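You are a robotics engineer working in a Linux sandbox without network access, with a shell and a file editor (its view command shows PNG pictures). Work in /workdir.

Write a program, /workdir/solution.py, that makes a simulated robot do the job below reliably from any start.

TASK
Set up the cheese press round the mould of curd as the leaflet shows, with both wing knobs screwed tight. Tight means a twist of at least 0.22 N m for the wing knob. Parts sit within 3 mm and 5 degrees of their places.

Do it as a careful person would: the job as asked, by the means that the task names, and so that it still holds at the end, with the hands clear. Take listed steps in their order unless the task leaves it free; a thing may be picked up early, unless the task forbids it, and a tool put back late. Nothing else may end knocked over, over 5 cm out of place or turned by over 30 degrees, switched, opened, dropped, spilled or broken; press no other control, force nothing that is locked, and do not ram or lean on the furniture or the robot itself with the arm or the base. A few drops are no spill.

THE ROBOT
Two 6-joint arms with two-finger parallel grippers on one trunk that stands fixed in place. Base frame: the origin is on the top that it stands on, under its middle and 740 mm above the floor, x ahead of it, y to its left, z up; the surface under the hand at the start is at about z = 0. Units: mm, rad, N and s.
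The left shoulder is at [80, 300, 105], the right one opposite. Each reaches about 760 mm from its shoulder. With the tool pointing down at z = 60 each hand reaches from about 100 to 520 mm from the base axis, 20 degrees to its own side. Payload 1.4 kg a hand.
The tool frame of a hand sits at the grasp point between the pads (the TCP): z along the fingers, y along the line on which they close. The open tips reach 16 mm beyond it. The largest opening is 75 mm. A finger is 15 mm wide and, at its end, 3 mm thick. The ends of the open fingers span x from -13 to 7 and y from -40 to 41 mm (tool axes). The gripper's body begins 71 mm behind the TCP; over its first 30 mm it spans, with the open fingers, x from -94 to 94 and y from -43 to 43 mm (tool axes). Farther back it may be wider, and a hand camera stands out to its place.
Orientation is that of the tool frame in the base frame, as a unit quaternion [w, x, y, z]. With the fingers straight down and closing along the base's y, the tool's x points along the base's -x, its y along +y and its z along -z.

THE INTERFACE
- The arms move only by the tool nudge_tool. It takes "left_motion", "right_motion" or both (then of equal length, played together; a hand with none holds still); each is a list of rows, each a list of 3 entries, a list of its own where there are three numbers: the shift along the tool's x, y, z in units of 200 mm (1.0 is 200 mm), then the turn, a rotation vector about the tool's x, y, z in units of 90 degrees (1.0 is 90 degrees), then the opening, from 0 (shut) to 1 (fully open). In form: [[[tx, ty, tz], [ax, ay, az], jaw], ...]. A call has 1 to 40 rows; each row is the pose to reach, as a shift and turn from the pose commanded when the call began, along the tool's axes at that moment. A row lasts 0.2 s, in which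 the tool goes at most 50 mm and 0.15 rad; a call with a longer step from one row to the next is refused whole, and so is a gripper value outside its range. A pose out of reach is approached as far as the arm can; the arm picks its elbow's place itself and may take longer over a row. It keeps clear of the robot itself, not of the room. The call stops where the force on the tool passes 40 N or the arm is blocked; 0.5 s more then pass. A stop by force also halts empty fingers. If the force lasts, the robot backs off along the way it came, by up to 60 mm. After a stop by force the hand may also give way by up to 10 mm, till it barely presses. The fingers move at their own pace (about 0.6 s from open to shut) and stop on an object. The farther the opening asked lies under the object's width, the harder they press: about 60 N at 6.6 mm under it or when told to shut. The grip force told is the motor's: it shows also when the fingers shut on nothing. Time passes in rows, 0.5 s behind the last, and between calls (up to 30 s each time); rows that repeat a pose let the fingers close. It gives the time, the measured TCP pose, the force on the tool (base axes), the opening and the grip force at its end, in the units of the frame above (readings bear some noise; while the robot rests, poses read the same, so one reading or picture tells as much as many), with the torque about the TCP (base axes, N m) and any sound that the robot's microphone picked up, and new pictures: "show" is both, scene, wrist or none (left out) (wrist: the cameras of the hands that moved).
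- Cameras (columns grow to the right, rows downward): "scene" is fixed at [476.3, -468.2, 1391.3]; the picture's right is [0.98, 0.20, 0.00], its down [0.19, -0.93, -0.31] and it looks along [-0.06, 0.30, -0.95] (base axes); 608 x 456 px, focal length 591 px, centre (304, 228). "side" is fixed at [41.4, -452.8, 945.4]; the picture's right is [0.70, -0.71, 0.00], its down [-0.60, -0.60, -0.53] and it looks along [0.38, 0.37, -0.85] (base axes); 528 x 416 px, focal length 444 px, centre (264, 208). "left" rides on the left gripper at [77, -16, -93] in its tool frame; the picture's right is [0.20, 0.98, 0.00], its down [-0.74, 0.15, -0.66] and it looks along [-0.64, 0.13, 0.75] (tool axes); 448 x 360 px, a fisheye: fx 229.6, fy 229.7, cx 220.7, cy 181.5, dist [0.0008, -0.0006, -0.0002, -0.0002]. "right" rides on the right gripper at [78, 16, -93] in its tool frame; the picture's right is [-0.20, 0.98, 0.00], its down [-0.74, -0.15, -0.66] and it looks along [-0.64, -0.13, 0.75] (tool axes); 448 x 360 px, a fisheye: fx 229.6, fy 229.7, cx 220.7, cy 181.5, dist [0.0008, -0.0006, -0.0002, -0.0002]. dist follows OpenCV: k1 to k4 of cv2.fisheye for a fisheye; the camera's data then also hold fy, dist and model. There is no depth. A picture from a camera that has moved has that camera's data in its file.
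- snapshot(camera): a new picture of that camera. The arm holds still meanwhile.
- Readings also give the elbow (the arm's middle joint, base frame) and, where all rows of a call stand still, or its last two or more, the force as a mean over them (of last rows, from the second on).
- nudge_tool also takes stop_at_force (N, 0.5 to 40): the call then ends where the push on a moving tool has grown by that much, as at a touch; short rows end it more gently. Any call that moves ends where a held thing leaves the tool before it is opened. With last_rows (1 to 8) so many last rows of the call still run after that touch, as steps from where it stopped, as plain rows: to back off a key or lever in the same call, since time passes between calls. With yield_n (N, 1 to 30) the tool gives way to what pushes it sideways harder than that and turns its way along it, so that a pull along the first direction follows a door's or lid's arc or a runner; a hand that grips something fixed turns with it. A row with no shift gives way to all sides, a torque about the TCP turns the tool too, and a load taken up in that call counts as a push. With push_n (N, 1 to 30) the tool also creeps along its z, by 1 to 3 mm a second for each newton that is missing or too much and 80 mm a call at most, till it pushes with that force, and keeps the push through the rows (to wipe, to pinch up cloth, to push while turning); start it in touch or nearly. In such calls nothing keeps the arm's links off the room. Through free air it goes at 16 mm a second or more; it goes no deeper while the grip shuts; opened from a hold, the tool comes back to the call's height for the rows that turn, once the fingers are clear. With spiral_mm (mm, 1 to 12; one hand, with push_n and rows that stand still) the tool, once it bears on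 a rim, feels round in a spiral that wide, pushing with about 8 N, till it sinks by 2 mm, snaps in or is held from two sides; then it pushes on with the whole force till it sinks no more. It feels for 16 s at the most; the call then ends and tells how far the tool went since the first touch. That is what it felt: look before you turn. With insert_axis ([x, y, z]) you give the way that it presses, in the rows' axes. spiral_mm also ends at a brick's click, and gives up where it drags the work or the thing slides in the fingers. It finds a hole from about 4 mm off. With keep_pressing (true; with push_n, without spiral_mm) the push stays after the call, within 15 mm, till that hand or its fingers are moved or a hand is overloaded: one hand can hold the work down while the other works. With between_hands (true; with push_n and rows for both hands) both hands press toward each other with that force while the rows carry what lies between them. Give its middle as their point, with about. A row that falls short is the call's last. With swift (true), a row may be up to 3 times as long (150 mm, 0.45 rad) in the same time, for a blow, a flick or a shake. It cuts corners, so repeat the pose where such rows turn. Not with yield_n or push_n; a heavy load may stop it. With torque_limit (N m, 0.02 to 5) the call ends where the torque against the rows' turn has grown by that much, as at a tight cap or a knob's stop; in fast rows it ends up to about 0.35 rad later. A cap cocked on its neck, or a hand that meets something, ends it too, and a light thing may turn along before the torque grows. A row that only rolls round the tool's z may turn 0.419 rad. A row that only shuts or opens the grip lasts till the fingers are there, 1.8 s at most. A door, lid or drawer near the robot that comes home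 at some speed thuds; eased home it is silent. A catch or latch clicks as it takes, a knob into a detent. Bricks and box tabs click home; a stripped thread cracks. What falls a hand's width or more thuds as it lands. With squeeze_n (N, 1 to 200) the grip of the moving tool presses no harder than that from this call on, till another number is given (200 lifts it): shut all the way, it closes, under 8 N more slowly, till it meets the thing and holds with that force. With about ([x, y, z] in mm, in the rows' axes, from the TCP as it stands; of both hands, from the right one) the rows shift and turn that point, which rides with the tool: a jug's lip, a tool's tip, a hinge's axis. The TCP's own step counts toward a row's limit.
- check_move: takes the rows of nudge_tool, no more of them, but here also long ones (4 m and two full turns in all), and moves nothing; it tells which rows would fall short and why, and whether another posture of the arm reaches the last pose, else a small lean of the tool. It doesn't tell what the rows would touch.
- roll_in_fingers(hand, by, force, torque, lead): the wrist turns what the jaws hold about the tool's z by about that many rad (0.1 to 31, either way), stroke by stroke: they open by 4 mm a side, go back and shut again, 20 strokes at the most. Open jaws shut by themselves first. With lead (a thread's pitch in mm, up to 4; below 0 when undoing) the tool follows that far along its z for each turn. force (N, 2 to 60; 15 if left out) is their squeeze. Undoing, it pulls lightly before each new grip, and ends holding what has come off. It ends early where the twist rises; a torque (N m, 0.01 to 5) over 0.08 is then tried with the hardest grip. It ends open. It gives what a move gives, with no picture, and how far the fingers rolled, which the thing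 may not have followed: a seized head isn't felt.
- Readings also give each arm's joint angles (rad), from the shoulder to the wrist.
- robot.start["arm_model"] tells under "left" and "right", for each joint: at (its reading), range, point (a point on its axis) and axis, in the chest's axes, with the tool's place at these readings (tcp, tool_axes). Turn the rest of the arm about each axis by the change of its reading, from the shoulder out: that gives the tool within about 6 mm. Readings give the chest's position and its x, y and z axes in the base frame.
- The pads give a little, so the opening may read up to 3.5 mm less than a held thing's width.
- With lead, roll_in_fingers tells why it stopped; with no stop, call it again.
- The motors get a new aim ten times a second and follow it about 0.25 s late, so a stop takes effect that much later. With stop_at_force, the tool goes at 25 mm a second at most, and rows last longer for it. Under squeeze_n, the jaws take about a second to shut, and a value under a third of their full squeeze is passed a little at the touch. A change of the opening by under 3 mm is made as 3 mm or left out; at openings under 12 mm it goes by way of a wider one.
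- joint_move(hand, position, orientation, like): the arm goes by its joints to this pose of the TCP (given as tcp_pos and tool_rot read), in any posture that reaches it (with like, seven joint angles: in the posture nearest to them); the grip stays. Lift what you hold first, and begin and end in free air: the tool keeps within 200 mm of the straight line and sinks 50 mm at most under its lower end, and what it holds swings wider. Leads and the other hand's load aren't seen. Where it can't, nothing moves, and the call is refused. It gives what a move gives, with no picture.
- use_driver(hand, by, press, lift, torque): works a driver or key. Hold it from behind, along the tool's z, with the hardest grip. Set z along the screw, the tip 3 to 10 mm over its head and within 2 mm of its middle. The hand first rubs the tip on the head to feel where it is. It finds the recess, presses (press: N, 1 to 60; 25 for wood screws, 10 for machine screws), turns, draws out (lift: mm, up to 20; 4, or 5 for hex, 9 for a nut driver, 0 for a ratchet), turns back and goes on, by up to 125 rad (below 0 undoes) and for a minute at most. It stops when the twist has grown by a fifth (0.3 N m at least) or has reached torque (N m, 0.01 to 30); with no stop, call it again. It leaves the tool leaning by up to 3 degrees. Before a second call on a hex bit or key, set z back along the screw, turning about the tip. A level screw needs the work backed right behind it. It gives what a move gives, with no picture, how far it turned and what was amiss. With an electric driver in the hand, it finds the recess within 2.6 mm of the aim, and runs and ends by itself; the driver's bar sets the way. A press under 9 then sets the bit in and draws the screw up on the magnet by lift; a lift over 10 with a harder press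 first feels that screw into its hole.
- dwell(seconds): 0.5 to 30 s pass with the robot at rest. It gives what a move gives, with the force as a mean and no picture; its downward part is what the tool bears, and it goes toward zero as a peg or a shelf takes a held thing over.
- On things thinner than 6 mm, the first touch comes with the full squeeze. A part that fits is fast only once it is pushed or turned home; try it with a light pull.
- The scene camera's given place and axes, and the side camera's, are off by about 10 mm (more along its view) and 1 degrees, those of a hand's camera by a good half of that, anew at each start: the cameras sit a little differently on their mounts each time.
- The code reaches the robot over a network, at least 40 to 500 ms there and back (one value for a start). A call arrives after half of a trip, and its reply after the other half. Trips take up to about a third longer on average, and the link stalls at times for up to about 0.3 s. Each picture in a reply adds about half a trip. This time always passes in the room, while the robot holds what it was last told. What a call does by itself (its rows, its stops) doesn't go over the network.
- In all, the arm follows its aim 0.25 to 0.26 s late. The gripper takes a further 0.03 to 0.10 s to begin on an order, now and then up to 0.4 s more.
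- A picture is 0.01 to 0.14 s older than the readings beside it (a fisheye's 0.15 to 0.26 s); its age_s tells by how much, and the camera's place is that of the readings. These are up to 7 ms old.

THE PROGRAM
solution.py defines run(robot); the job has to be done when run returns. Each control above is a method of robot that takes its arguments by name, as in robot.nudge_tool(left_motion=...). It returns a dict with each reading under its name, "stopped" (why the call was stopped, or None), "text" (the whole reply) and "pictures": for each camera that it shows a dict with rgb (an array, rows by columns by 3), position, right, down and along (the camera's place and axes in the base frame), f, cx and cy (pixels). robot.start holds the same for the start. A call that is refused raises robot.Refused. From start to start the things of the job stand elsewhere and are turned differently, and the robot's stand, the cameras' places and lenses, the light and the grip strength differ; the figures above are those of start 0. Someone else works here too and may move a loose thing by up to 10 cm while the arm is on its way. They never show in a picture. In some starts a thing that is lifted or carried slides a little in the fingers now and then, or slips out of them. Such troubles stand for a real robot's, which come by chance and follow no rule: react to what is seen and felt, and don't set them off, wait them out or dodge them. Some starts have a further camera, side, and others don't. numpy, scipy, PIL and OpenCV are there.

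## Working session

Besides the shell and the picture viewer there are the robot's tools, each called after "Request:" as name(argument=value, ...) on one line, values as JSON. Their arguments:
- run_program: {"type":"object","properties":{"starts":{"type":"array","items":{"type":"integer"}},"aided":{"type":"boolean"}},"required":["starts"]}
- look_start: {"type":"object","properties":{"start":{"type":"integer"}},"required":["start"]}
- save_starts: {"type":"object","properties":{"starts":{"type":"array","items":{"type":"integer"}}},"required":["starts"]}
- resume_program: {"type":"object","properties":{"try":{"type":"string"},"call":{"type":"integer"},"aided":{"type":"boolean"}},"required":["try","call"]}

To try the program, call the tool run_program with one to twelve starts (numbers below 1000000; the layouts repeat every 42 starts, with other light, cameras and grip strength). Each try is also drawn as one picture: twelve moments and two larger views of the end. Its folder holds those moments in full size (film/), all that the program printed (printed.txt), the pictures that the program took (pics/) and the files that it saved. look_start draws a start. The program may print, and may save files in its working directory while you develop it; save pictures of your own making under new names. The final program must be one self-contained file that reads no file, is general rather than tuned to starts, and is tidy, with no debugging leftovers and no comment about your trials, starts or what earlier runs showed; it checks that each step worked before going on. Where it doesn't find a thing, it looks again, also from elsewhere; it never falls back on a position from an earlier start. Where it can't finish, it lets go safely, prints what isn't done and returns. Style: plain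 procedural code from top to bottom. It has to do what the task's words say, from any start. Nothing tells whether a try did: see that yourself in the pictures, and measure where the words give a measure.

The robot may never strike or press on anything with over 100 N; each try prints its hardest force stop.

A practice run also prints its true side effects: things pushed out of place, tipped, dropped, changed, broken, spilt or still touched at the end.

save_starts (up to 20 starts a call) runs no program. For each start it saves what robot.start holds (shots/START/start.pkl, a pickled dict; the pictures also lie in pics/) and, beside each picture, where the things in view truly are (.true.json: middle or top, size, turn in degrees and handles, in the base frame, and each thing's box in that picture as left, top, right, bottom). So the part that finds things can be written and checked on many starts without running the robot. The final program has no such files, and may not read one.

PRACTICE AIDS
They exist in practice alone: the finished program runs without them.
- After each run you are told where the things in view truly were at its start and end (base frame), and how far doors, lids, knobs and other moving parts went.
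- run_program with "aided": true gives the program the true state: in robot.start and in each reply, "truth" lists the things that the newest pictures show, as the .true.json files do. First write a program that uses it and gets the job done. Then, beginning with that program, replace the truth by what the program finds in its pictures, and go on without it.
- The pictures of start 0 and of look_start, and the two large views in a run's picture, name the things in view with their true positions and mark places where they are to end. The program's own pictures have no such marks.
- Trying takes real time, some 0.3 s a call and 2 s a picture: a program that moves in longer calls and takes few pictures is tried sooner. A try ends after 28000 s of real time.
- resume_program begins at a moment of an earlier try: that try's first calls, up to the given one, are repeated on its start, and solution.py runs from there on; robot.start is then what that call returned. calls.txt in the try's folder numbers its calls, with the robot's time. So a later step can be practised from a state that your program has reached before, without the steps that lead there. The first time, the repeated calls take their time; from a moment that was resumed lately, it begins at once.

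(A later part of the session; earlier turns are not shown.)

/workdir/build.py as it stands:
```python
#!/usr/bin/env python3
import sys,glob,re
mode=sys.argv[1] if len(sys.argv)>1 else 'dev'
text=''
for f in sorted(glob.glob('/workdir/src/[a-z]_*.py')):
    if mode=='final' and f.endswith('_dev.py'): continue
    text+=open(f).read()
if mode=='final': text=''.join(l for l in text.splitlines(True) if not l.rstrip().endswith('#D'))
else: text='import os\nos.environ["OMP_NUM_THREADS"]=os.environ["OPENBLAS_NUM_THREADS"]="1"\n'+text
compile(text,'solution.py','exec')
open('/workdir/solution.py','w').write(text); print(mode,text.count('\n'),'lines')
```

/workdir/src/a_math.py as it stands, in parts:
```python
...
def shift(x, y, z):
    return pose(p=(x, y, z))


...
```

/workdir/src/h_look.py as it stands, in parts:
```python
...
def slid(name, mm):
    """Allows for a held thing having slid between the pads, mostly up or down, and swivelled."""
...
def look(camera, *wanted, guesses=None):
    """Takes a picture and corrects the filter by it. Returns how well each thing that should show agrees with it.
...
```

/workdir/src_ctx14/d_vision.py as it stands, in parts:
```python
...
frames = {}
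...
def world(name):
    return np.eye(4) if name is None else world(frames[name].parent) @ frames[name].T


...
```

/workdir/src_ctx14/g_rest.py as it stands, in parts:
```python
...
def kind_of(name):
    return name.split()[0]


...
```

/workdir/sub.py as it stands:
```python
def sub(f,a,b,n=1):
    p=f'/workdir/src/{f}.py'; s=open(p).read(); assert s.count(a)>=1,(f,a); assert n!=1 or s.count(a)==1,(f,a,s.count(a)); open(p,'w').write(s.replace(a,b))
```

```bash
cd /workdir && cat > e.py <<'E'
from sub import sub
sub('h_look', '''    """Looks how a part sits in the fingers, where it may have slid by some mm; one that isn't seen well may have slid or
    swivelled far."""''','''    """Looks how a part sits in the fingers, where it may have slid by some mm. One that isn't seen well may have swivelled
    far, and a spring may have slid by whole coils."""''')
sub('h_look', '''    if look(hand, name).get(name, 1) < 0.5:
        slid(name, 3)''','''    if look(hand, name).get(name, 1) < 0.45:
        slid(name, 3)''')
sub('h_look', '''        look(hand, name, guesses=np.concatenate([shift(0, 0, -down) @ world(hand) @ swivels @ frames[name].T for down in (0, 5, 10, 15)]))
''','''        slides = [shift(0, 0, -down) for down in ((0, 5, 10, 15) if kind_of(name) == "spring" else (0,))]
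        look(hand, name, guesses=np.concatenate([slide @ world(hand) @ swivels @ frames[name].T for slide in slides]))
''')
E
./py e.py; cat src/a_math.py | head -40; cat src/f_motion.py
```

```text
"""Sets up the cheese press: dish, mould, follower, block, wooden bar, springs, metal bar, washers, knobs and pin.

Every part has a small solid model. One Kalman filter holds the poses of the parts, the cameras and both hands, and is
corrected by fitting the models' edges to the pictures. The same models serve to choose grasps and collision-free paths.
Lengths are in mm and angles in rad.
"""
import itertools
import re
from types import SimpleNamespace as Record

import cv2
import numpy as np
from scipy.ndimage import maximum_filter1d, minimum_filter1d
from scipy.spatial import ConvexHull
from scipy.spatial.transform import Rotation
from scipy.special import expit

cv2.setNumThreads(1)
DEG = np.pi / 180
UP = np.array([0.0, 0.0, 1.0])


# ---------------------------------------------------------------- poses

def rot(vector):
    return cv2.Rodrigues(np.asarray(vector, float))[0]


def rotvec(R):
    return Rotation.from_matrix(R).as_rotvec()


def rx(angle):
    return rot([angle, 0, 0])


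def ry(angle):
    return rot([0, angle, 0])




# ---------------------------------------------------------------- moving the arms
# The joints are soft and have friction, so each command leads its aim by the friction in the way that the joint is to
# go, by the give under the load and the wanted push, and by a learnt remainder.

STIFFNESS = np.array([80.0, 80, 80, 10, 10, 10]) * 1000
FRICTION = np.array([0.41, 0.34, 0.41, 0.92, 0.67, 0.78]) * DEG
link = Record(robot=None, reply=None, view=None, cameras=[], base_goal=None, base_home=None, leaflet_fit=0.0)


class Setback(Exception):
    """A step did not work and may be tried again."""


def read_joints(reply, hand):
    w, x, y, z = reply[hand + "_tool_rot"]
    return ik(hand, pose(Rotation.from_quat([x, y, z, w]).as_matrix(), reply[hand + "_tcp_pos"]))


def take_readings(reply):
    link.reply = reply
    for hand in SIDE:
        hand_moved(hand, read_joints(reply, hand))
        set_gap(hand, reply[hand + "_finger_gap"])


def give(hand, q, force, point, torque=(0, 0, 0)):
    """How far the joints' commands must lead for this force and torque (room's axes, N and N mm) at a point of the tool."""
    R = true_pose(hand, q)[:3, :3]
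    force = R.T @ force
    return arm_jacobian(hand, q + arms[hand].errors[:6]).T @ np.r_[force, np.cross(point, force) + R.T @ torque] / STIFFNESS


def friction_lead(hand, q, lean):
    """The lead that overcomes the joints' friction, which grows with the arm's own weight on them, and their sag."""
    _, elbow, knuckle, _, T = arm_points(hand, q + 1e-4 * np.eye(7, 6))
    lift = 2.1 * elbow[:, 2] + 4.0 * knuckle[:, 2] + 93 * T[:, 2, 2]
    drag = (lift[:6] - lift[6]) / 1e-4 / STIFFNESS
    return lean * (FRICTION + np.abs(drag)) + 0.24 * drag


def load_give(hand, q):
    arm = arms[hand]
    if arm.held is None:
        return 0.0
    return give(hand, q, arm.weight * UP, apply(frames[arm.held].T, MODELS[frames[arm.held].kind].middle))


def commands_for(hand, qs):
    """The commands that take the joints through these readings, and the way in which each joint goes at the end."""
    arm, commands, lean = arms[hand], [], np.zeros(6)
    if np.isnan(qs).any():
        raise Setback(f"the {hand} arm can't reach that far")
    for before, q in zip([arm.q, *qs], qs):
        lean = np.clip(lean + (q - before) / (0.2 * DEG), -1, 1)
        commands.append(q + arm.bias + friction_lead(hand, q, lean) + load_give(hand, q))
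    return np.array(commands), lean


def motion(hand, rows):
    """Rows of joint command and opening in the form that the robot takes."""
    steps = inv(fk(hand, arms[hand].command)) @ fk(hand, np.array([command for command, _ in rows]))
    return {hand + "_motion": [[(step[:3, 3] / 200).tolist(), (rotvec(step[:3, :3]) / (np.pi / 2)).tolist(), float(jaw)]
                               for step, (_, jaw) in zip(steps, rows)]}


def would_reach(hand, poses, opening):
    """Asks the robot whether its own body leaves the tool room for these poses."""
    qs = joints_for(hand, poses)
    try:
        rows = [(command, min(opening / 75, 1)) for command in commands_for(hand, [*np.linspace(arms[hand].q, qs[0], 13)[1:], *qs[1:]])[0]]
        short = re.search(r"fall short: row ([\d, ]+)", link.robot.check_move(**motion(hand, rows))["text"])
    except (Setback, link.robot.Refused):
        return True
    note("would reach", hand, poses[-2, :3, 2], poses[-2, :3, 0], short and short.group(1))  #D
    return not short or int(short.group(1).split(",")[-1]) < 12


def send(hand, commands, jaws, **options):
    """Plays joint commands as rows; ends with a setback if the robot stops them."""
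    arm, rows, last = arms[hand], [], arms[hand].command
    for command, jaw in zip(commands, np.broadcast_to(jaws, len(commands))):
        command = np.clip(command, JOINT_LOW + [0, 0, FOREARM_BEND + 0.1, 0, 0, 0] + 0.01, JOINT_HIGH - 0.01)
        step = inv(fk(hand, last)) @ fk(hand, command)
        n = int(max(norm(step[:3, 3]) / 45, norm(rotvec(step[:3, :3])) / 0.135)) + 1
        rows += [(last + (command - last) * (k + 1) / n, jaw) for k in range(n)]
        last = command
    for first in range(0, len(rows), 40):
        part = rows[first:first + 40]
        was = arm.q, arm.command  #D
        try:
            take_readings(link.robot.nudge_tool(**motion(hand, part), **options))
        except link.robot.Refused as why:
            raise Setback(f"the robot refuses a move: {why}") from why
        dev_move(hand, was, part)  #D
        arm.command, arm.jaw = part[-1]
        if link.reply["stopped"]:
            for either in arms.values():
                either.command = either.q
            raise Setback(link.reply["stopped"])
        if "short" in link.reply["text"]:
            note("SHORT", [l for l in link.reply["text"].split("\n") if "short" in l], len(part))  #D
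            arm.command = arm.q
            raise Setback(f"the {hand} arm fell short")


def drive(hand, qs, leads=0.0, jaws=None, learn=True, **options):
    """Takes the joints through these readings, one a row; `leads` are further leads of the commands, for a push."""
    arm = arms[hand]
    commands, lean = commands_for(hand, qs)
    send(hand, commands + leads, arm.jaw if jaws is None else jaws, **options)
    if learn and np.abs(qs[-1] - arm.q).max() < 3 * DEG:
        arm.bias = np.clip(arm.bias + 0.45 * (qs[-1] - arm.q) * (np.abs(lean) > 0.9), -1.5 * DEG, 1.5 * DEG)


def eased(length, step):
    """Fractions of a way, one a row, that start and end gently."""
    places, at = [], 0.0
    while at < length - 0.05 * step or not places:
        at += min(step, 0.45 * step + 0.8 * at, 0.2 * step + 0.45 * (length - at))
        places.append(min(at / max(length, 1e-6), 1))
    return np.array(places[:-1] + [1.0])


def way_length(A, B):
    return max(norm(A[:3, 3] - B[:3, 3]), 280 * norm(rotvec(A[:3, :3].T @ B[:3, :3])))


def straight(hand, A, B, step):
    qs = joints_for(hand, np.array([blend(A, B, t) for t in eased(way_length(A, B), step)]))
    if joint_room(qs).min() < -0.02:
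        raise Setback(f"the {hand} arm can't reach that far")
    return qs


def glide(hand, T, step=12.0, **options):
    """Moves the tool in a straight line, `step` mm a row."""
    drive(hand, straight(hand, world(hand), T, step), **options)


def settle(hand, T, within, points=np.zeros((1, 3)), tries=3):
    """Corrects the tool till these points of it are as near to their places as asked, and returns how near they are."""
    for attempt in range(tries + 1):
        off = norm((apply(world(hand), points) - apply(T, points)) * [1, 1, 0.4]).max()
        if off < within or attempt == tries:
            return off
        q = straight(hand, T, T, 1)[-1]
        drive(hand, [(arms[hand].q + q) / 2, q])


def stand_off(hand, T, ways):
    """The first pose that the arm can reach of those so far back from T and so far up."""
    poses = np.array([shift(0, 0, up) @ T @ shift(0, 0, -back) for back, up in ways])
    return poses[np.minimum(joint_room(joints_for(hand, poses)), 0.04).argmax()]


def set_jaws(hand, opening, **options):
    send(hand, [arms[hand].command] * 2, opening / 75, **options)


# ---------------------------------------------------------------- paths through free air
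# Paths run in stances: the tool's bearing, distance and height from the arm's foot, and how far it has turned, apart from
# the bearing, since the path began.

STANCE_SCALE = np.array([400, 1, 1, 200, 200, 170])
RANDOM = np.random.default_rng(1)


def bearing_of(hand, T):
    return heading(T[:3, 3] - arm_foot(hand))


def stance_of(hand, T):
    p, now = T[:3, 3] - arm_foot(hand), world(hand)
    turn = rz(-heading(p)) @ T[:3, :3] @ now[:3, :3].T @ rz(bearing_of(hand, now))
    return np.array([heading(p), np.hypot(p[0], p[1]), p[2], *rotvec(turn)])


def path_ends(hand, goal):
    """The stances here and at the goal, with the turn between them taken the way round that the last joint can go."""
    short = np.array([stance_of(hand, world(hand)), stance_of(hand, goal)])
    long = short.copy()
    long[1, 3:] -= 2 * np.pi * unit(short[1, 3:])
    rolls = [joints_for(hand, stance_poses(hand, np.linspace(*ends, 30)))[:, 5] for ends in (short, long)]
    return long if np.abs(np.diff(rolls[0])).sum() > np.abs(np.diff(rolls[1])).sum() + 1 else short


def stance_poses(hand, stances):
    (bearing, distance, height), now = stances.T[:3], world(hand)
    turn = Rotation.from_rotvec(bearing[:, None] * UP) * Rotation.from_rotvec(stances[:, 3:])
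    T = np.tile(np.eye(4), (len(bearing), 1, 1))
    T[:, :3, :3] = turn.as_matrix() @ rz(-bearing_of(hand, now)) @ now[:3, :3]
    T[:, :3, 3] = arm_foot(hand) + np.column_stack([distance * np.cos(bearing), distance * np.sin(bearing), height])
    return T


def plan_path(hand, goal, balls, margin, rounds):
    """Grows two trees of stances, from here and from the goal, till they meet. Returns a path that keeps a margin from
    everything, as rows of stance and clearance, or None."""
    ends = path_ends(hand, goal) * STANCE_SCALE
    end_room = clearance(hand, joints_for(hand, stance_poses(hand, ends / STANCE_SCALE)), balls)
    floor, widening = min(ends[:, 2].min() - 5, 130), 0.12 + np.maximum(-end_room, 0) / 30
    sway = np.array([120, 110, 130, *((10, 25) if arms[hand].held in ("mould", "dish") else (40, 90)), 110])

    def free(points):
        qs = joints_for(hand, stance_poses(hand, points / STANCE_SCALE))
        away = norm(points[:, None] - ends)
        good = (joint_room(qs) > np.minimum(0.05, 0.001 * away.min(1) - 0.03)) & (points[:, 2] > floor)
        if good.any():
            good[good] = clearance(hand, qs[good], balls, limit=margin + 1) > np.minimum(margin, (end_room - 2 + widening * away[good]).min(1))
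        return good

    def between(a, b):
        return a + (b - a) * np.linspace(0, 1, int(norm(b - a) / 12) + 2)[:, None]

    def shortened(path):
        for _ in range(40):
            i, j = np.sort(RANDOM.choice(len(path), 2, replace=False))
            leg = between(path[i], path[j])
            if norm(path[j] - path[i]) < 0.97 * norm(np.diff(path[i:j + 1], axis=0)).sum() and free(leg).all():
                path = np.vstack([path[:i], leg, path[j + 1:]])
        qs = joints_for(hand, stance_poses(hand, path / STANCE_SCALE))
        return np.column_stack([path / STANCE_SCALE, clearance(hand, qs, balls)])

    trees, tried = [[ends[:1]], [ends[1:]]], set()
    for _ in range(rounds * (end_room[1] > -9)):
        tips = [np.array([branch[-1] for branch in tree]) for tree in trees]
        gaps = norm(tips[0][:, None] - tips[1])
        pairs = [divmod(k, len(tips[1])) for k in np.argsort(gaps.ravel())[:len(tried) + 4].tolist()]
        for i, j in [pair for pair in pairs if pair not in tried][:4]:
            tried.add((i, j))
            bridge = between(tips[0][i], tips[1][j])
            if free(bridge).all():
                return shortened(np.vstack([trees[0][i][:-1], bridge, trees[1][j][-2::-1]]))
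        for tree, nodes, others in zip(trees, tips, tips[::-1]):
            aims = np.vstack([nodes[RANDOM.integers(len(nodes), size=16)], others[RANDOM.integers(len(others), size=8)]])
            aims += RANDOM.normal(size=aims.shape) * sway + [0, 0, 40, 0, 0, 0]
            aims[:, 3:5] = np.clip(aims[:, 3:5], ends[:, 3:5].min(0) - 2 * sway[3:5], ends[:, 3:5].max(0) + 2 * sway[3:5])
            roots = norm(aims[:, None] - nodes).argmin(1)
            shoots = nodes[roots, None] + unit(aims - nodes[roots])[:, None] * (12 * np.arange(1, 9)[:, None])
            lengths = free(shoots.reshape(-1, 6)).reshape(len(aims), -1).cumprod(1).sum(1)
            tree += [np.vstack([tree[root], shoot[:n]]) for root, shoot, n in zip(roots, shoots, lengths) if n]
    return None


def check_arrival(hand, q):
    """An arm that ends well off its aim is held up by something or, if it feels nothing, has a command other than was
    thought, as after a row that fell short."""
    arm, q = arms[hand], np.clip(q, JOINT_LOW + 0.03, JOINT_HIGH - 0.03)
    if (np.abs(q - arm.q) < 1.5 * DEG + FRICTION).all():
        return
    note("OFF AIM", (q - arm.q) / DEG, link.reply[hand + "_contact_force"], link.reply[hand + "_torque"])  #D
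    if norm(link.reply[hand + "_contact_force"]) > 7 + arm.weight * bool(arm.held):
        drive(hand, [arm.q], learn=False)
        raise Setback(f"the {hand} arm is held up")
    arm.command = arm.command - (q - arm.q)
    drive(hand, [(arm.q + q) / 2, q], learn=False)


def travel(hand, goal, opening=None):
    """Takes the tool to a pose round whatever is in the way, the slower the nearer it passes."""
    arm = arms[hand]
    balls = carried_balls(hand) if opening is None else np.vstack([carried_balls(hand), hand_balls(hand, opening)[:2 * len(FINGER_BALLS)]])
    for margin, rounds in ((24, 40), (14, 40), (9, 120), (5, 250)):
        path = plan_path(hand, goal, balls, margin, rounds)
        if path is not None:
            break
    else:
        raise Setback(f"the {hand} arm finds no free way")
    poses = stance_poses(hand, path[:, :6])
    qs = joints_for(hand, poses)
    steps = np.maximum([way_length(A, B) for A, B in zip(poses, poses[1:])], 260 * np.abs(np.diff(qs, axis=0)).max(1))
    speed = np.clip(1.1 * minimum_filter1d(path[1:, 6], 5), 12, 28 if arm.held else 38)
    rows = np.r_[0, np.cumsum(steps / speed + 1e-6)]
    at = eased(rows[-1], 1.0) * rows[-1]
    qs = np.column_stack([np.interp(np.r_[at, at[-1]], rows, q) for q in qs.T])
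    arm.bias = arm.bias * np.exp(-norm(qs[-1] - arm.q))
    drive(hand, qs, jaws=None if opening is None else opening / 75, learn=False)
    check_arrival(hand, qs[-1])
```

```bash
cd /workdir && rm -f half.txt && ./build.py dev
```

```text
dev 3113 lines
```

Request:
run_program(starts=[216,212,238,244,245,248,210,215,225,226,250,232], aided=true)

```text
start 216: the program ran to its end; ended at 1059 s after 468 calls; force stops 0; side effects: none; picture: runs/059_start216/film.png
truly, at the start (base frame, mm): cheese press base middle [511.0, 157.0, 112.0], turned -176.0 degrees; whey dish middle [181.0, 481.0, 11.0], turned -41.0 degrees; curd mould middle [256.0, -65.0, 36.0], turned -5.0 degrees; follower disc middle [31.0, -147.0, 23.0], turned 6.0 degrees; pusher block middle [376.0, -275.0, 13.0], turned 70.0 degrees; wooden pressing bar middle [153.0, -55.0, 10.0], turned 84.0 degrees; gauge pin middle [484.0, 303.0, 53.0], turned -78.0 degrees; press spring middle [384.0, 519.0, 19.0], turned 84.0 degrees; press spring middle [206.0, 359.0, 19.0], turned -101.0 degrees; metal cross bar middle [254.0, 153.0, 19.0], turned -82.0 degrees; nylon washer middle [397.0, 437.0, 23.0], turned -78.0 degrees; nylon washer middle [408.0, 388.0, 23.0], turned -78.0 degrees; wing knob middle [396.0, -167.0, 10.0], turned -3.0 degrees; wing knob middle [264.0, -208.0, 10.0], turned -13.0 degrees; peg board middle [441.0, 370.0, 18.0], turned -78.0 degrees; leaflet middle [575.0, -197.0, 133.0], turned -99.0 degrees
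truly, at the end (base frame, mm): cheese press base middle [482.0, 135.0, 112.0], turned -156.0 degrees; whey dish middle [484.0, 128.0, 41.0], turned 24.0 degrees; curd mould middle [482.0, 135.0, 70.0], turned 34.0 degrees; follower disc middle [-39.0, -143.0, 23.0], turned 6.0 degrees; pusher block middle [376.0, -275.0, 13.0], turned 70.0 degrees; wooden pressing bar middle [153.0, -55.0, 10.0], turned 84.0 degrees; gauge pin middle [484.0, 303.0, 53.0], turned -78.0 degrees; press spring middle [384.0, 519.0, 19.0], turned 84.0 degrees; press spring middle [206.0, 359.0, 19.0], turned -101.0 degrees; metal cross bar middle [254.0, 153.0, 19.0], turned -82.0 degrees; nylon washer middle [397.0, 437.0, 23.0], turned -78.0 degrees; nylon washer middle [408.0, 388.0, 23.0], turned -78.0 degrees; wing knob middle [396.0, -167.0, 10.0], turned -3.0 degrees; wing knob middle [264.0, -208.0, 10.0], turned -13.0 degrees; peg board middle [441.0, 370.0, 18.0], turned -78.0 degrees
fit follower: the follower isn't where it was
fit follower: the fingers didn't close on the follower
fit follower: the fingers didn't close on the follower
fit follower: the fingers didn't close on the follower
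fit follower: the fingers didn't close on the follower
fit follower: the fingers didn't close on the follower
fit follower: the fingers didn't close on the follower
fit follower: the fingers didn't close on the follower
fit follower: the follower isn't seen in its seat
fit follower: the fingers didn't close on the follower
fit follower: the fingers didn't close on the follower
fit follower: the fingers didn't close on the follower
fit follower: the fingers didn't close on the follower
fit follower: the fingers didn't close on the follower
fit follower: the fingers didn't close on the follower
fit follower: the fingers didn't close on the follower
Not done: fit follower, fit block, fit wooden_bar, fit spring 1, fit spring 2, fit metal_bar, fit washer 1, fit washer 2, fit knob 1, fit knob 2, tighten knob 2, tighten knob 1, fit pin

start 212: the program ran to its end; ended at 2870 s after 1664 calls; force stops 1, the hardest at 44 N; side effects: none; picture: runs/059_start212/film.png
truly, at the start (base frame, mm): cheese press base middle [528.0, -15.0, 112.0], turned 11.0 degrees; whey dish middle [239.0, 218.0, 11.0], turned -21.0 degrees; curd mould middle [146.0, -417.0, 36.0], turned -36.0 degrees; follower disc middle [367.0, -292.0, 23.0], turned -177.0 degrees; pusher block middle [301.0, -450.0, 13.0], turned -124.0 degrees; wooden pressing bar middle [228.0, -83.0, 24.0], turned -86.0 degrees; gauge pin middle [458.0, 167.0, 53.0], turned -89.0 degrees; press spring middle [524.0, 159.0, 19.0], turned 156.0 degrees; press spring middle [440.0, 216.0, 29.0], turned -176.0 degrees; metal cross bar middle [294.0, -78.0, 19.0], turned -86.0 degrees; nylon washer middle [400.0, 316.0, 23.0], turned -89.0 degrees; nylon washer middle [401.0, 266.0, 23.0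], turned -89.0 degrees; wing knob middle [421.0, -431.0, 10.0], turned 112.0 degrees; wing knob middle [157.0, -234.0, 10.0], turned 35.0 degrees; peg board middle [429.0, 241.0, 18.0], turned -89.0 degrees; leaflet middle [644.0, -411.0, 133.0], turned -89.0 degrees
truly, at the end (base frame, mm): cheese press base middle [530.0, -8.0, 112.0], turned 10.0 degrees; whey dish middle [532.0, -16.0, 40.0], turned 12.0 degrees; curd mould middle [530.0, -8.0, 70.0], turned -11.0 degrees; follower disc middle [531.0, -7.0, 101.0], turned -78.0 degrees; pusher block middle [532.0, -7.0, 127.0], turned 17.0 degrees; wooden pressing bar middle [531.0, -8.0, 150.0], turned 9.0 degrees; gauge pin middle [531.0, -8.0, 202.0], turned -95.0 degrees; press spring middle [437.0, -24.0, 178.0], turned -147.0 degrees; press spring middle [625.0, 7.0, 179.0], turned 178.0 degrees; metal cross bar middle [531.0, -9.0, 202.0], turned -170.0 degrees; nylon washer middle [624.0, 7.0, 210.0], turned 170.0 degrees; nylon washer middle [437.0, -25.0, 209.0], turned 173.0 degrees; wing knob middle [437.0, -24.0, 224.0], turned -53.0 degrees; wing knob middle [624.0, 8.0, 225.0], turned 56.0 degrees
fit dish: the dish doesn't sit well
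fit follower: stopped in row 10 (right hand): the held thing left the tool; the commanded pose is now the measured one
fit follower: stopped in row 6 (right hand): the held thing left the tool; the commanded pose is now the measured one
fit block: stopped in row 1 (right hand): the force on the tool passed its limit at 44 N (the readings are from after the stop); the commanded pose is now the measured one
The press is set up.

start 238: the program ran to its end; ended at 2359 s after 1383 calls; force stops 0; side effects: none; picture: runs/059_start238/film.png
truly, at the start (base frame, mm): cheese press base middle [483.0, 197.0, 112.0], turned 2.0 degrees; whey dish middle [271.0, 333.0, 11.0], turned -91.0 degrees; curd mould middle [336.0, -65.0, 36.0], turned -52.0 degrees; follower disc middle [479.0, -79.0, 23.0], turned -169.0 degrees; pusher block middle [484.0, -184.0, 13.0], turned -165.0 degrees; wooden pressing bar middle [194.0, 137.0, 17.0], turned -104.0 degrees; gauge pin middle [514.0, 351.0, 53.0], turned -76.0 degrees; press spring middle [322.0, 473.0, 19.0], turned -151.0 degrees; press spring middle [454.0, 394.0, 29.0], turned 23.0 degrees; metal cross bar middle [313.0, 142.0, 19.0], turned -88.0 degrees; nylon washer middle [422.0, 483.0, 23.0], turned -76.0 degrees; nylon washer middle [435.0, 434.0, 23.0], turned -76.0 degrees; wing knob middle [281.0, -299.0, 10.0], turned 125.0 degrees; wing knob middle [104.0, -146.0, 10.0], turned 27.0 degrees; peg board middle [468.0, 417.0, 18.0], turned -76.0 degrees; bar rest middle [280.0, 141.0, 7.0], turned -88.0 degrees
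truly, at the end (base frame, mm): cheese press base middle [477.0, 205.0, 112.0], turned 20.0 degrees; whey dish middle [473.0, 213.0, 40.0], turned -161.0 degrees; curd mould middle [476.0, 205.0, 70.0], turned -5.0 degrees; follower disc middle [477.0, 205.0, 101.0], turned -163.0 degrees; pusher block middle [478.0, 205.0, 127.0], turned -130.0 degrees; wooden pressing bar middle [478.0, 205.0, 150.0], turned 20.0 degrees; gauge pin middle [476.0, 203.0, 202.0], turned -115.0 degrees; press spring middle [566.0, 238.0, 179.0], turned 107.0 degrees; press spring middle [388.0, 171.0, 178.0], turned -16.0 degrees; metal cross bar middle [476.0, 204.0, 202.0], turned 20.0 degrees; nylon washer middle [388.0, 171.0, 209.0], turned -134.0 degrees; nylon washer middle [566.0, 237.0, 210.0], turned -142.0 degrees; wing knob middle [566.0, 238.0, 225.0], turned 67.0 degrees; wing knob middle [388.0, 172.0, 224.0], turned -42.0 degrees; peg board middle [471.0, 415.0, 18.0], turned -75.0 degrees
The press is set up.

start 244: the program ran to its end; ended at 1380 s after 901 calls; force stops 0; side effects: none; picture: runs/059_start244/film.png
truly, at the start (base frame, mm): cheese press base middle [595.0, 92.0, 112.0], turned -8.0 degrees; whey dish middle [254.0, 283.0, 11.0], turned 94.0 degrees; curd mould middle [181.0, -181.0, 36.0], turned -128.0 degrees; follower disc middle [445.0, -157.0, 23.0], turned 29.0 degrees; pusher block middle [354.0, -333.0, 13.0], turned -180.0 degrees; wooden pressing bar middle [208.0, 46.0, 24.0], turned -83.0 degrees; gauge pin middle [484.0, 234.0, 53.0], turned -87.0 degrees; press spring middle [606.0, 244.0, 19.0], turned -168.0 degrees; press spring middle [272.0, 407.0, 19.0], turned 107.0 degrees; metal cross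 bar middle [274.0, 54.0, 19.0], turned -83.0 degrees; nylon washer middle [420.0, 381.0, 23.0], turned -87.0 degrees; nylon washer middle [423.0, 331.0, 23.0], turned -87.0 degrees; wing knob middle [452.0, -42.0, 10.0], turned 169.0 degrees; wing knob middle [219.0, -291.0, 10.0], turned 11.0 degrees; peg board middle [452.0, 308.0, 18.0], turned -87.0 degrees; leaflet middle [637.0, -281.0, 133.0], turned -92.0 degrees
truly, at the end (base frame, mm): cheese press base middle [572.0, 117.0, 112.0], turned 14.0 degrees; whey dish middle [574.0, 111.0, 41.0], turned 15.0 degrees; curd mould middle [571.0, 118.0, 70.0], turned -54.0 degrees; follower disc middle [571.0, 118.0, 101.0], turned 59.0 degrees; pusher block middle [571.0, 119.0, 128.0], turned -163.0 degrees; wooden pressing bar middle [573.0, 118.0, 150.0], turned 14.0 degrees; gauge pin middle [485.0, 235.0, 53.0], turned -87.0 degrees; press spring middle [664.0, 140.0, 179.0], turned -151.0 degrees; press spring middle [479.0, 96.0, 179.0], turned 122.0 degrees; metal cross bar middle [571.0, 118.0, 203.0], turned 14.0 degrees; nylon washer middle [664.0, 140.0, 210.0], turned -86.0 degrees; nylon washer middle [480.0, 96.0, 210.0], turned -93.0 degrees; wing knob middle [664.0, 139.0, 228.0], turned 105.0 degrees; wing knob middle [219.0, -291.0, 10.0], turned 11.0 degrees; peg board middle [453.0, 308.0, 18.0], turned -87.0 degrees
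fit knob 1: no hand gets at the wings of the knob 1
fit knob 1: no hand gets at the wings of the knob 1
fit knob 1: no hand gets at the wings of the knob 1
fit knob 1: no hand gets at the wings of the knob 1
fit knob 1: no hand gets at the wings of the knob 1
fit knob 1: no hand gets at the wings of the knob 1
fit knob 1: no hand gets at the wings of the knob 1
fit knob 1: no hand gets at the wings of the knob 1
fit knob 1: no hand gets at the wings of the knob 1
fit knob 1: no hand gets at the wings of the knob 1
fit knob 1: no hand gets at the wings of the knob 1
fit knob 1: no hand gets at the wings of the knob 1
fit knob 1: no hand gets at the wings of the knob 1
fit knob 1: no hand gets at the wings of the knob 1
fit knob 1: no hand gets at the wings of the knob 1
fit knob 1: no hand gets at the wings of the knob 1
Not done: fit knob 1, fit knob 2, tighten knob 2, tighten knob 1, fit pin

start 245: the program ran to its end; ended at 2690 s after 1481 calls; force stops 0; side effects: none; picture: runs/059_start245/film.png
truly, at the start (base frame, mm): cheese press base middle [534.0, 186.0, 112.0], turned 166.0 degrees; whey dish middle [245.0, 361.0, 11.0], turned -105.0 degrees; curd mould middle [303.0, -44.0, 36.0], turned -84.0 degrees; follower disc middle [430.0, -3.0, 23.0], turned -1.0 degrees; pusher block middle [202.0, -80.0, 13.0], turned 3.0 degrees; wooden pressing bar middle [169.0, 140.0, 17.0], turned 80.0 degrees; gauge pin middle [483.0, 371.0, 53.0], turned -105.0 degrees; press spring middle [279.0, 470.0, 19.0], turned -145.0 degrees; press spring middle [335.0, 502.0, 19.0], turned -161.0 degrees; metal cross bar middle [274.0, 147.0, 19.0], turned -101.0 degrees; nylon washer middle [467.0, 530.0, 23.0], turned -105.0 degrees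; nylon washer middle [454.0, 482.0, 23.0], turned -105.0 degrees; wing knob middle [301.0, -178.0, 10.0], turned -110.0 degrees; wing knob middle [171.0, -195.0, 10.0], turned -141.0 degrees; leaflet middle [641.0, -187.0, 133.0], turned -90.0 degrees; peg board middle [475.0, 451.0, 18.0], turned -105.0 degrees
truly, at the end (base frame, mm): cheese press base middle [502.0, 190.0, 112.0], turned 145.0 degrees; whey dish middle [497.0, 183.0, 40.0], turned -32.0 degrees; curd mould middle [501.0, 189.0, 70.0], turned -41.0 degrees; follower disc middle [502.0, 188.0, 101.0], turned 27.0 degrees; pusher block middle [502.0, 188.0, 127.0], turned 61.0 degrees; wooden pressing bar middle [502.0, 189.0, 150.0], turned 145.0 degrees; gauge pin middle [503.0, 189.0, 202.0], turned -95.0 degrees; press spring middle [580.0, 135.0, 179.0], turned -149.0 degrees; press spring middle [424.0, 243.0, 178.0], turned 165.0 degrees; metal cross bar middle [502.0, 189.0, 202.0], turned -35.0 degrees; nylon washer middle [580.0, 136.0, 210.0], turned -132.0 degrees; nylon washer middle [423.0, 243.0, 209.0], turned -143.0 degrees; wing knob middle [580.0, 136.0, 225.0], turned 69.0 degrees; wing knob middle [424.0, 244.0, 224.0], turned -98.0 degrees; peg board middle [475.0, 450.0, 18.0], turned -105.0 degrees
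fit follower: the follower isn't where it was
fit knob 2: the left arm can't reach that far
The press is set up.

start 248: the program ran to its end; ended at 2564 s after 1410 calls; force stops 0; side effects: none; picture: runs/059_start248/film.png
truly, at the start (base frame, mm): cheese press base middle [546.0, 77.0, 112.0], turned -14.0 degrees; whey dish middle [232.0, 298.0, 11.0], turned -132.0 degrees; curd mould middle [356.0, -147.0, 36.0], turned -55.0 degrees; follower disc middle [273.0, -378.0, 23.0], turned 173.0 degrees; pusher block middle [57.0, -120.0, 13.0], turned 15.0 degrees; wooden pressing bar middle [211.0, 82.0, 24.0], turned -117.0 degrees; gauge pin middle [478.0, 235.0, 53.0], turned -90.0 degrees; press spring middle [580.0, 314.0, 19.0], turned -76.0 degrees; press spring middle [360.0, 251.0, 19.0], turned 81.0 degrees; metal cross bar middle [270.0, 53.0, 19.0], turned -117.0 degrees; nylon washer middle [422.0, 385.0, 23.0], turned -90.0 degrees; nylon washer middle [422.0, 335.0, 23.0], turned -90.0 degrees; wing knob middle [254.0, -290.0, 10.0], turned -90.0 degrees; wing knob middle [486.0, -84.0, 10.0], turned 167.0 degrees; peg board middle [450.0, 310.0, 18.0], turned -90.0 degrees; leaflet middle [627.0, -261.0, 133.0], turned -89.0 degrees
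truly, at the end (base frame, mm): cheese press base middle [522.0, 88.0, 112.0], turned 9.0 degrees; whey dish middle [520.0, 96.0, 40.0], turned -171.0 degrees; curd mould middle [521.0, 89.0, 70.0], turned -32.0 degrees; follower disc middle [522.0, 89.0, 101.0], turned -59.0 degrees; pusher block middle [521.0, 90.0, 127.0], turned 126.0 degrees; wooden pressing bar middle [523.0, 88.0, 150.0], turned 9.0 degrees; gauge pin middle [522.0, 87.0, 202.0], turned -82.0 degrees; press spring middle [428.0, 73.0, 178.0], turned -113.0 degrees; press spring middle [616.0, 103.0, 179.0], turned 120.0 degrees; metal cross bar middle [521.0, 87.0, 202.0], turned 9.0 degrees; nylon washer middle [428.0, 72.0, 209.0], turned -104.0 degrees; nylon washer middle [615.0, 103.0, 210.0], turned -66.0 degrees; wing knob middle [428.0, 73.0, 224.0], turned -64.0 degrees; wing knob middle [615.0, 103.0, 224.0], turned 125.0 degrees; peg board middle [451.0, 310.0, 18.0], turned -90.0 degrees
fit dish: the dish isn't where it was
The press is set up.

start 210: the program ran to its end; ended at 2598 s after 1479 calls; force stops 0; side effects: none; picture: runs/059_start210/film.png
truly, at the start (base frame, mm): cheese press base middle [564.0, 102.0, 112.0], turned -7.0 degrees; whey dish middle [233.0, 284.0, 11.0], turned 85.0 degrees; curd mould middle [305.0, -216.0, 36.0], turned -74.0 degrees; follower disc middle [420.0, -175.0, 23.0], turned -90.0 degrees; pusher block middle [483.0, -45.0, 13.0], turned 150.0 degrees; wooden pressing bar middle [153.0, -46.0, 10.0], turned -73.0 degrees; gauge pin middle [450.0, 258.0, 53.0], turned -82.0 degrees; press spring middle [570.0, 246.0, 19.0], turned -157.0 degrees; press spring middle [323.0, 464.0, 19.0], turned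 0.0 degrees; metal cross bar middle [298.0, 50.0, 19.0], turned -90.0 degrees; nylon washer middle [374.0, 399.0, 23.0], turned -82.0 degrees; nylon washer middle [381.0, 349.0, 23.0], turned -82.0 degrees; wing knob middle [238.0, -358.0, 10.0], turned 123.0 degrees; wing knob middle [391.0, -51.0, 10.0], turned 167.0 degrees; peg board middle [412.0, 329.0, 18.0], turned -82.0 degrees; leaflet middle [662.0, -279.0, 133.0], turned -86.0 degrees
truly, at the end (base frame, mm): cheese press base middle [540.0, 78.0, 112.0], turned -21.0 degrees; whey dish middle [536.0, 70.0, 40.0], turned -20.0 degrees; curd mould middle [539.0, 78.0, 70.0], turned -3.0 degrees; follower disc middle [540.0, 78.0, 101.0], turned -33.0 degrees; pusher block middle [540.0, 77.0, 127.0], turned 162.0 degrees; wooden pressing bar middle [540.0, 78.0, 150.0], turned -21.0 degrees; gauge pin middle [540.0, 77.0, 202.0], turned -43.0 degrees; press spring middle [452.0, 112.0, 178.0], turned -148.0 degrees; press spring middle [629.0, 43.0, 179.0], turned -94.0 degrees; metal cross bar middle [539.0, 77.0, 202.0], turned -21.0 degrees; nylon washer middle [452.0, 111.0, 209.0], turned -168.0 degrees; nylon washer middle [628.0, 43.0, 210.0], turned -147.0 degrees; wing knob middle [452.0, 112.0, 224.0], turned -91.0 degrees; wing knob middle [629.0, 44.0, 225.0], turned 144.0 degrees; peg board middle [413.0, 329.0, 18.0], turned -82.0 degrees
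fit dish: the dish isn't where it was
tighten knob 1: the right arm can't reach that far
The press is set up.

start 215: the program ran to its end; ended at 2161 s after 1014 calls; force stops 0; side effects: none; picture: runs/059_start215/film.png
truly, at the start (base frame, mm): cheese press base middle [394.0, 92.0, 112.0], turned -87.0 degrees; whey dish middle [225.0, 300.0, 11.0], turned -94.0 degrees; curd mould middle [291.0, -304.0, 36.0], turned -18.0 degrees; follower disc middle [306.0, -148.0, 23.0], turned -172.0 degrees; pusher block middle [426.0, -206.0, 13.0], turned -47.0 degrees; wooden pressing bar middle [139.0, 2.0, 16.0], turned 90.0 degrees; gauge pin middle [486.0, 291.0, 53.0], turned -87.0 degrees; press spring middle [326.0, 485.0, 19.0], turned 36.0 degrees; press spring middle [200.0, 437.0, 19.0], turned -175.0 degrees; metal cross bar middle [245.0, 69.0, 19.0], turned -92.0 degrees; nylon washer middle [424.0, 438.0, 23.0], turned -87.0 degrees; nylon washer middle [426.0, 388.0, 23.0], turned -87.0 degrees; wing knob middle [133.0, -150.0, 10.0], turned 17.0 degrees; wing knob middle [40.0, -149.0, 10.0], turned 95.0 degrees; peg board middle [455.0, 364.0, 18.0], turned -87.0 degrees; leaflet middle [606.0, -221.0, 133.0], turned -90.0 degrees
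truly, at the end (base frame, mm): cheese press base middle [395.0, 93.0, 112.0], turned -86.0 degrees; whey dish middle [387.0, 93.0, 41.0], turned -84.0 degrees; curd mould middle [395.0, 94.0, 70.0], turned 92.0 degrees; follower disc middle [394.0, 94.0, 101.0], turned -134.0 degrees; pusher block middle [394.0, 93.0, 128.0], turned 4.0 degrees; wooden pressing bar middle [394.0, 93.0, 150.0], turned -86.0 degrees; gauge pin middle [486.0, 291.0, 53.0], turned -87.0 degrees; press spring middle [388.0, 188.0, 179.0], turned -49.0 degrees; press spring middle [401.0, -1.0, 179.0], turned 32.0 degrees; metal cross bar middle [394.0, 95.0, 203.0], turned -86.0 degrees; nylon washer middle [387.0, 188.0, 210.0], turned -93.0 degrees; nylon washer middle [402.0, -1.0, 210.0], turned -173.0 degrees; wing knob middle [388.0, 188.0, 225.0], turned 15.0 degrees; wing knob middle [69.0, -9.0, 9.0], turned 176.0 degrees; peg board middle [455.0, 364.0, 18.0], turned -87.0 degrees
fit knob 2: the knob 2 isn't where it was
fit knob 2: the knob 2 has moved
fit knob 2: there is no way to take the knob 2
fit knob 2: there is no way to take the knob 2
fit knob 2: there is no way to take the knob 2
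fit knob 2: the knob 2 isn't seen in its seat
fit knob 2: there is no way to take the knob 2
fit knob 2: there is no way to take the knob 2
fit knob 2: there is no way to take the knob 2
fit knob 2: there is no way to take the knob 2
fit knob 2: there is no way to take the knob 2
fit knob 2: there is no way to take the knob 2
fit knob 2: there is no way to take the knob 2
fit knob 2: there is no way to take the knob 2
fit knob 2: there is no way to take the knob 2
fit knob 2: there is no way to take the knob 2
Not done: fit knob 2, tighten knob 2, tighten knob 1, fit pin

start 225: the program ran to its end; ended at 2195 s after 1116 calls; force stops 0; side effects: none; picture: runs/059_start225/film.png
truly, at the start (base frame, mm): cheese press base middle [438.0, 144.0, 112.0], turned -84.0 degrees; whey dish middle [203.0, 437.0, 11.0], turned -45.0 degrees; curd mould middle [287.0, -102.0, 36.0], turned 49.0 degrees; follower disc middle [350.0, -280.0, 23.0], turned 89.0 degrees; pusher block middle [476.0, -131.0, 13.0], turned 98.0 degrees; wooden pressing bar middle [204.0, 183.0, 24.0], turned 65.0 degrees; gauge pin middle [530.0, 342.0, 53.0], turned -80.0 degrees; press spring middle [329.0, 447.0, 19.0], turned -84.0 degrees; press spring middle [531.0, 541.0, 10.0], turned -22.0 degrees; metal cross bar middle [276.0, 157.0, 19.0], turned -102.0 degrees; nylon washer middle [448.0, 480.0, 23.0], turned -80.0 degrees; nylon washer middle [457.0, 430.0, 23.0], turned -80.0 degrees; wing knob middle [160.0, -172.0, 10.0], turned -163.0 degrees; wing knob middle [403.0, -52.0, 10.0], turned 44.0 degrees; bar rest middle [244.0, 164.0, 7.0], turned -102.0 degrees; peg board middle [489.0, 411.0, 18.0], turned -80.0 degrees
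truly, at the end (base frame, mm): cheese press base middle [438.0, 144.0, 112.0], turned -83.0 degrees; whey dish middle [430.0, 143.0, 40.0], turned -82.0 degrees; curd mould middle [438.0, 144.0, 70.0], turned 89.0 degrees; follower disc middle [439.0, 144.0, 101.0], turned 81.0 degrees; pusher block middle [440.0, 145.0, 127.0], turned 106.0 degrees; wooden pressing bar middle [439.0, 144.0, 150.0], turned 97.0 degrees; gauge pin middle [439.0, 144.0, 202.0], turned -103.0 degrees; press spring middle [427.0, 238.0, 179.0], turned -124.0 degrees; press spring middle [449.0, 50.0, 178.0], turned 87.0 degrees; metal cross bar middle [438.0, 144.0, 202.0], turned -83.0 degrees; nylon washer middle [428.0, 239.0, 210.0], turned -121.0 degrees; nylon washer middle [450.0, 51.0, 209.0], turned -108.0 degrees; wing knob middle [449.0, 50.0, 224.0], turned -46.0 degrees; wing knob middle [427.0, 239.0, 225.0], turned 121.0 degrees; peg board middle [489.0, 411.0, 18.0], turned -80.0 degrees; bar rest middle [244.0, 164.0, 7.0], turned -102.0 degrees
fit spring 1: the fingers didn't close on the spring 1
The press is set up.

start 226: the program ran to its end; ended at 2263 s after 1428 calls; force stops 0; side effects: none; picture: runs/059_start226/film.png
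truly, at the start (base frame, mm): cheese press base middle [542.0, 155.0, 112.0], turned 7.0 degrees; whey dish middle [305.0, 508.0, 11.0], turned 178.0 degrees; curd mould middle [267.0, -76.0, 36.0], turned 150.0 degrees; follower disc middle [194.0, -231.0, 23.0], turned 79.0 degrees; pusher block middle [436.0, -253.0, 13.0], turned -8.0 degrees; wooden pressing bar middle [150.0, 148.0, 10.0], turned 83.0 degrees; gauge pin middle [499.0, 353.0, 53.0], turned -100.0 degrees; press spring middle [505.0, 281.0, 19.0], turned -19.0 degrees; press spring middle [561.0, 385.0, 10.0], turned -103.0 degrees; metal cross bar middle [309.0, 179.0, 19.0], turned -103.0 degrees; nylon washer middle [470.0, 510.0, 23.0], turned -100.0 degrees; nylon washer middle [461.0, 461.0, 23.0], turned -100.0 degrees; wing knob middle [154.0, -41.0, 10.0], turned 98.0 degrees; wing knob middle [473.0, -169.0, 10.0], turned -3.0 degrees; leaflet middle [643.0, -181.0, 133.0], turned -85.0 degrees; peg board middle [484.0, 431.0, 18.0], turned -100.0 degrees
truly, at the end (base frame, mm): cheese press base middle [507.0, 160.0, 112.0], turned 27.0 degrees; whey dish middle [503.0, 167.0, 40.0], turned -152.0 degrees; curd mould middle [506.0, 160.0, 70.0], turned -163.0 degrees; follower disc middle [507.0, 160.0, 101.0], turned 138.0 degrees; pusher block middle [506.0, 159.0, 127.0], turned 48.0 degrees; wooden pressing bar middle [507.0, 159.0, 150.0], turned 27.0 degrees; gauge pin middle [508.0, 158.0, 202.0], turned -162.0 degrees; press spring middle [592.0, 203.0, 179.0], turned 2.0 degrees; press spring middle [423.0, 116.0, 178.0], turned 110.0 degrees; metal cross bar middle [507.0, 159.0, 202.0], turned 27.0 degrees; nylon washer middle [423.0, 115.0, 209.0], turned -165.0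 degrees; nylon washer middle [591.0, 203.0, 210.0], turned -164.0 degrees; wing knob middle [591.0, 203.0, 225.0], turned 72.0 degrees; wing knob middle [422.0, 116.0, 224.0], turned -106.0 degrees; peg board middle [485.0, 431.0, 18.0], turned -100.0 degrees; bar rest middle [278.0, 186.0, 7.0], turned -103.0 degrees
The press is set up.

start 250: the program ran to its end; ended at 2308 s after 1380 calls; force stops 0; side effects: none; picture: runs/059_start250/film.png
truly, at the start (base frame, mm): cheese press base middle [483.0, -104.0, 112.0], turned -179.0 degrees; whey dish middle [175.0, 124.0, 11.0], turned -29.0 degrees; curd mould middle [459.0, -475.0, 36.0], turned 86.0 degrees; follower disc middle [486.0, -312.0, 23.0], turned 110.0 degrees; pusher block middle [334.0, -603.0, 13.0], turned -53.0 degrees; wooden pressing bar middle [182.0, -236.0, 19.0], turned 72.0 degrees; gauge pin middle [433.0, 45.0, 53.0], turned -102.0 degrees; press spring middle [556.0, 23.0, 19.0], turned 147.0 degrees; press spring middle [481.0, 284.0, 19.0], turned 18.0 degrees; metal cross bar middle [282.0, -142.0, 19.0], turned -109.0 degrees; nylon washer middle [409.0, 204.0, 23.0], turned -102.0 degrees; nylon washer middle [399.0, 155.0, 23.0], turned -102.0 degrees; wing knob middle [288.0, -298.0, 10.0], turned -92.0 degrees; wing knob middle [362.0, -317.0, 10.0], turned 127.0 degrees; peg board middle [421.0, 124.0, 18.0], turned -102.0 degrees; bar rest middle [251.0, -131.0, 7.0], turned -109.0 degrees
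truly, at the end (base frame, mm): cheese press base middle [471.0, -140.0, 112.0], turned -160.0 degrees; whey dish middle [466.0, -132.0, 40.0], turned -160.0 degrees; curd mould middle [470.0, -140.0, 70.0], turned 110.0 degrees; follower disc middle [469.0, -139.0, 101.0], turned 115.0 degrees; pusher block middle [470.0, -139.0, 127.0], turned -2.0 degrees; wooden pressing bar middle [472.0, -140.0, 150.0], turned 20.0 degrees; gauge pin middle [471.0, -141.0, 202.0], turned -143.0 degrees; press spring middle [561.0, -108.0, 179.0], turned 119.0 degrees; press spring middle [382.0, -172.0, 178.0], turned -65.0 degrees; metal cross bar middle [470.0, -141.0, 202.0], turned -160.0 degrees; nylon washer middle [382.0, -173.0, 209.0], turned -138.0 degrees; nylon washer middle [560.0, -108.0, 210.0], turned -154.0 degrees; wing knob middle [560.0, -108.0, 225.0], turned 65.0 degrees; wing knob middle [381.0, -172.0, 224.0], turned -92.0 degrees; plum cordial bottle middle [260.0, 890.0, 83.0], turned 0.0 degrees
The press is set up.

start 232: the program ran to its end; ended at 2600 s after 1421 calls; force stops 0; side effects: none; picture: runs/059_start232/film.png
truly, at the start (base frame, mm): cheese press base middle [431.0, -64.0, 112.0], turned -86.0 degrees; whey dish middle [176.0, 174.0, 11.0], turned 88.0 degrees; curd mould middle [239.0, -443.0, 36.0], turned 73.0 degrees; follower disc middle [349.0, -276.0, 23.0], turned -80.0 degrees; pusher block middle [404.0, -431.0, 13.0], turned -15.0 degrees; wooden pressing bar middle [175.0, -109.0, 16.0], turned 133.0 degrees; gauge pin middle [513.0, 135.0, 53.0], turned -127.0 degrees; press spring middle [367.0, 129.0, 19.0], turned 157.0 degrees; press spring middle [549.0, -90.0, 19.0], turned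 -133.0 degrees; metal cross bar middle [260.0, -25.0, 19.0], turned -65.0 degrees; nylon washer middle [559.0, 288.0, 23.0], turned -127.0 degrees; nylon washer middle [529.0, 248.0, 23.0], turned -127.0 degrees; wing knob middle [506.0, -247.0, 10.0], turned 179.0 degrees; wing knob middle [236.0, -324.0, 10.0], turned 48.0 degrees; peg board middle [536.0, 211.0, 18.0], turned -127.0 degrees; leaflet middle [661.0, -366.0, 133.0], turned -93.0 degrees
truly, at the end (base frame, mm): cheese press base middle [429.0, -64.0, 112.0], turned -86.0 degrees; whey dish middle [423.0, -65.0, 40.0], turned -87.0 degrees; curd mould middle [431.0, -65.0, 70.0], turned -177.0 degrees; follower disc middle [432.0, -64.0, 101.0], turned -75.0 degrees; pusher block middle [432.0, -64.0, 127.0], turned -39.0 degrees; wooden pressing bar middle [429.0, -64.0, 150.0], turned -86.0 degrees; gauge pin middle [430.0, -65.0, 202.0], turned -123.0 degrees; press spring middle [423.0, 31.0, 178.0], turned -168.0 degrees; press spring middle [435.0, -158.0, 179.0], turned 178.0 degrees; metal cross bar middle [429.0, -64.0, 202.0], turned -86.0 degrees; nylon washer middle [422.0, 31.0, 209.0], turned -178.0 degrees; nylon washer middle [435.0, -158.0, 210.0], turned -175.0 degrees; wing knob middle [436.0, -158.0, 225.0], turned 78.0 degrees; wing knob middle [423.0, 31.0, 224.0], turned -123.0 degrees
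fit block: stopped in row 6 (right hand): the held thing left the tool; the commanded pose is now the measured one
fit block: stopped in row 6 (right hand): the held thing left the tool; the commanded pose is now the measured one
fit knob 1: the right arm can't reach that far
fit knob 1: the knob 1 isn't seen on its rod
fit knob 1: the knob 1 isn't seen in its seat
fit knob 1: the knob 1 isn't seen in its seat
fit knob 1: the right arm can't reach that far
The press is set up.
```

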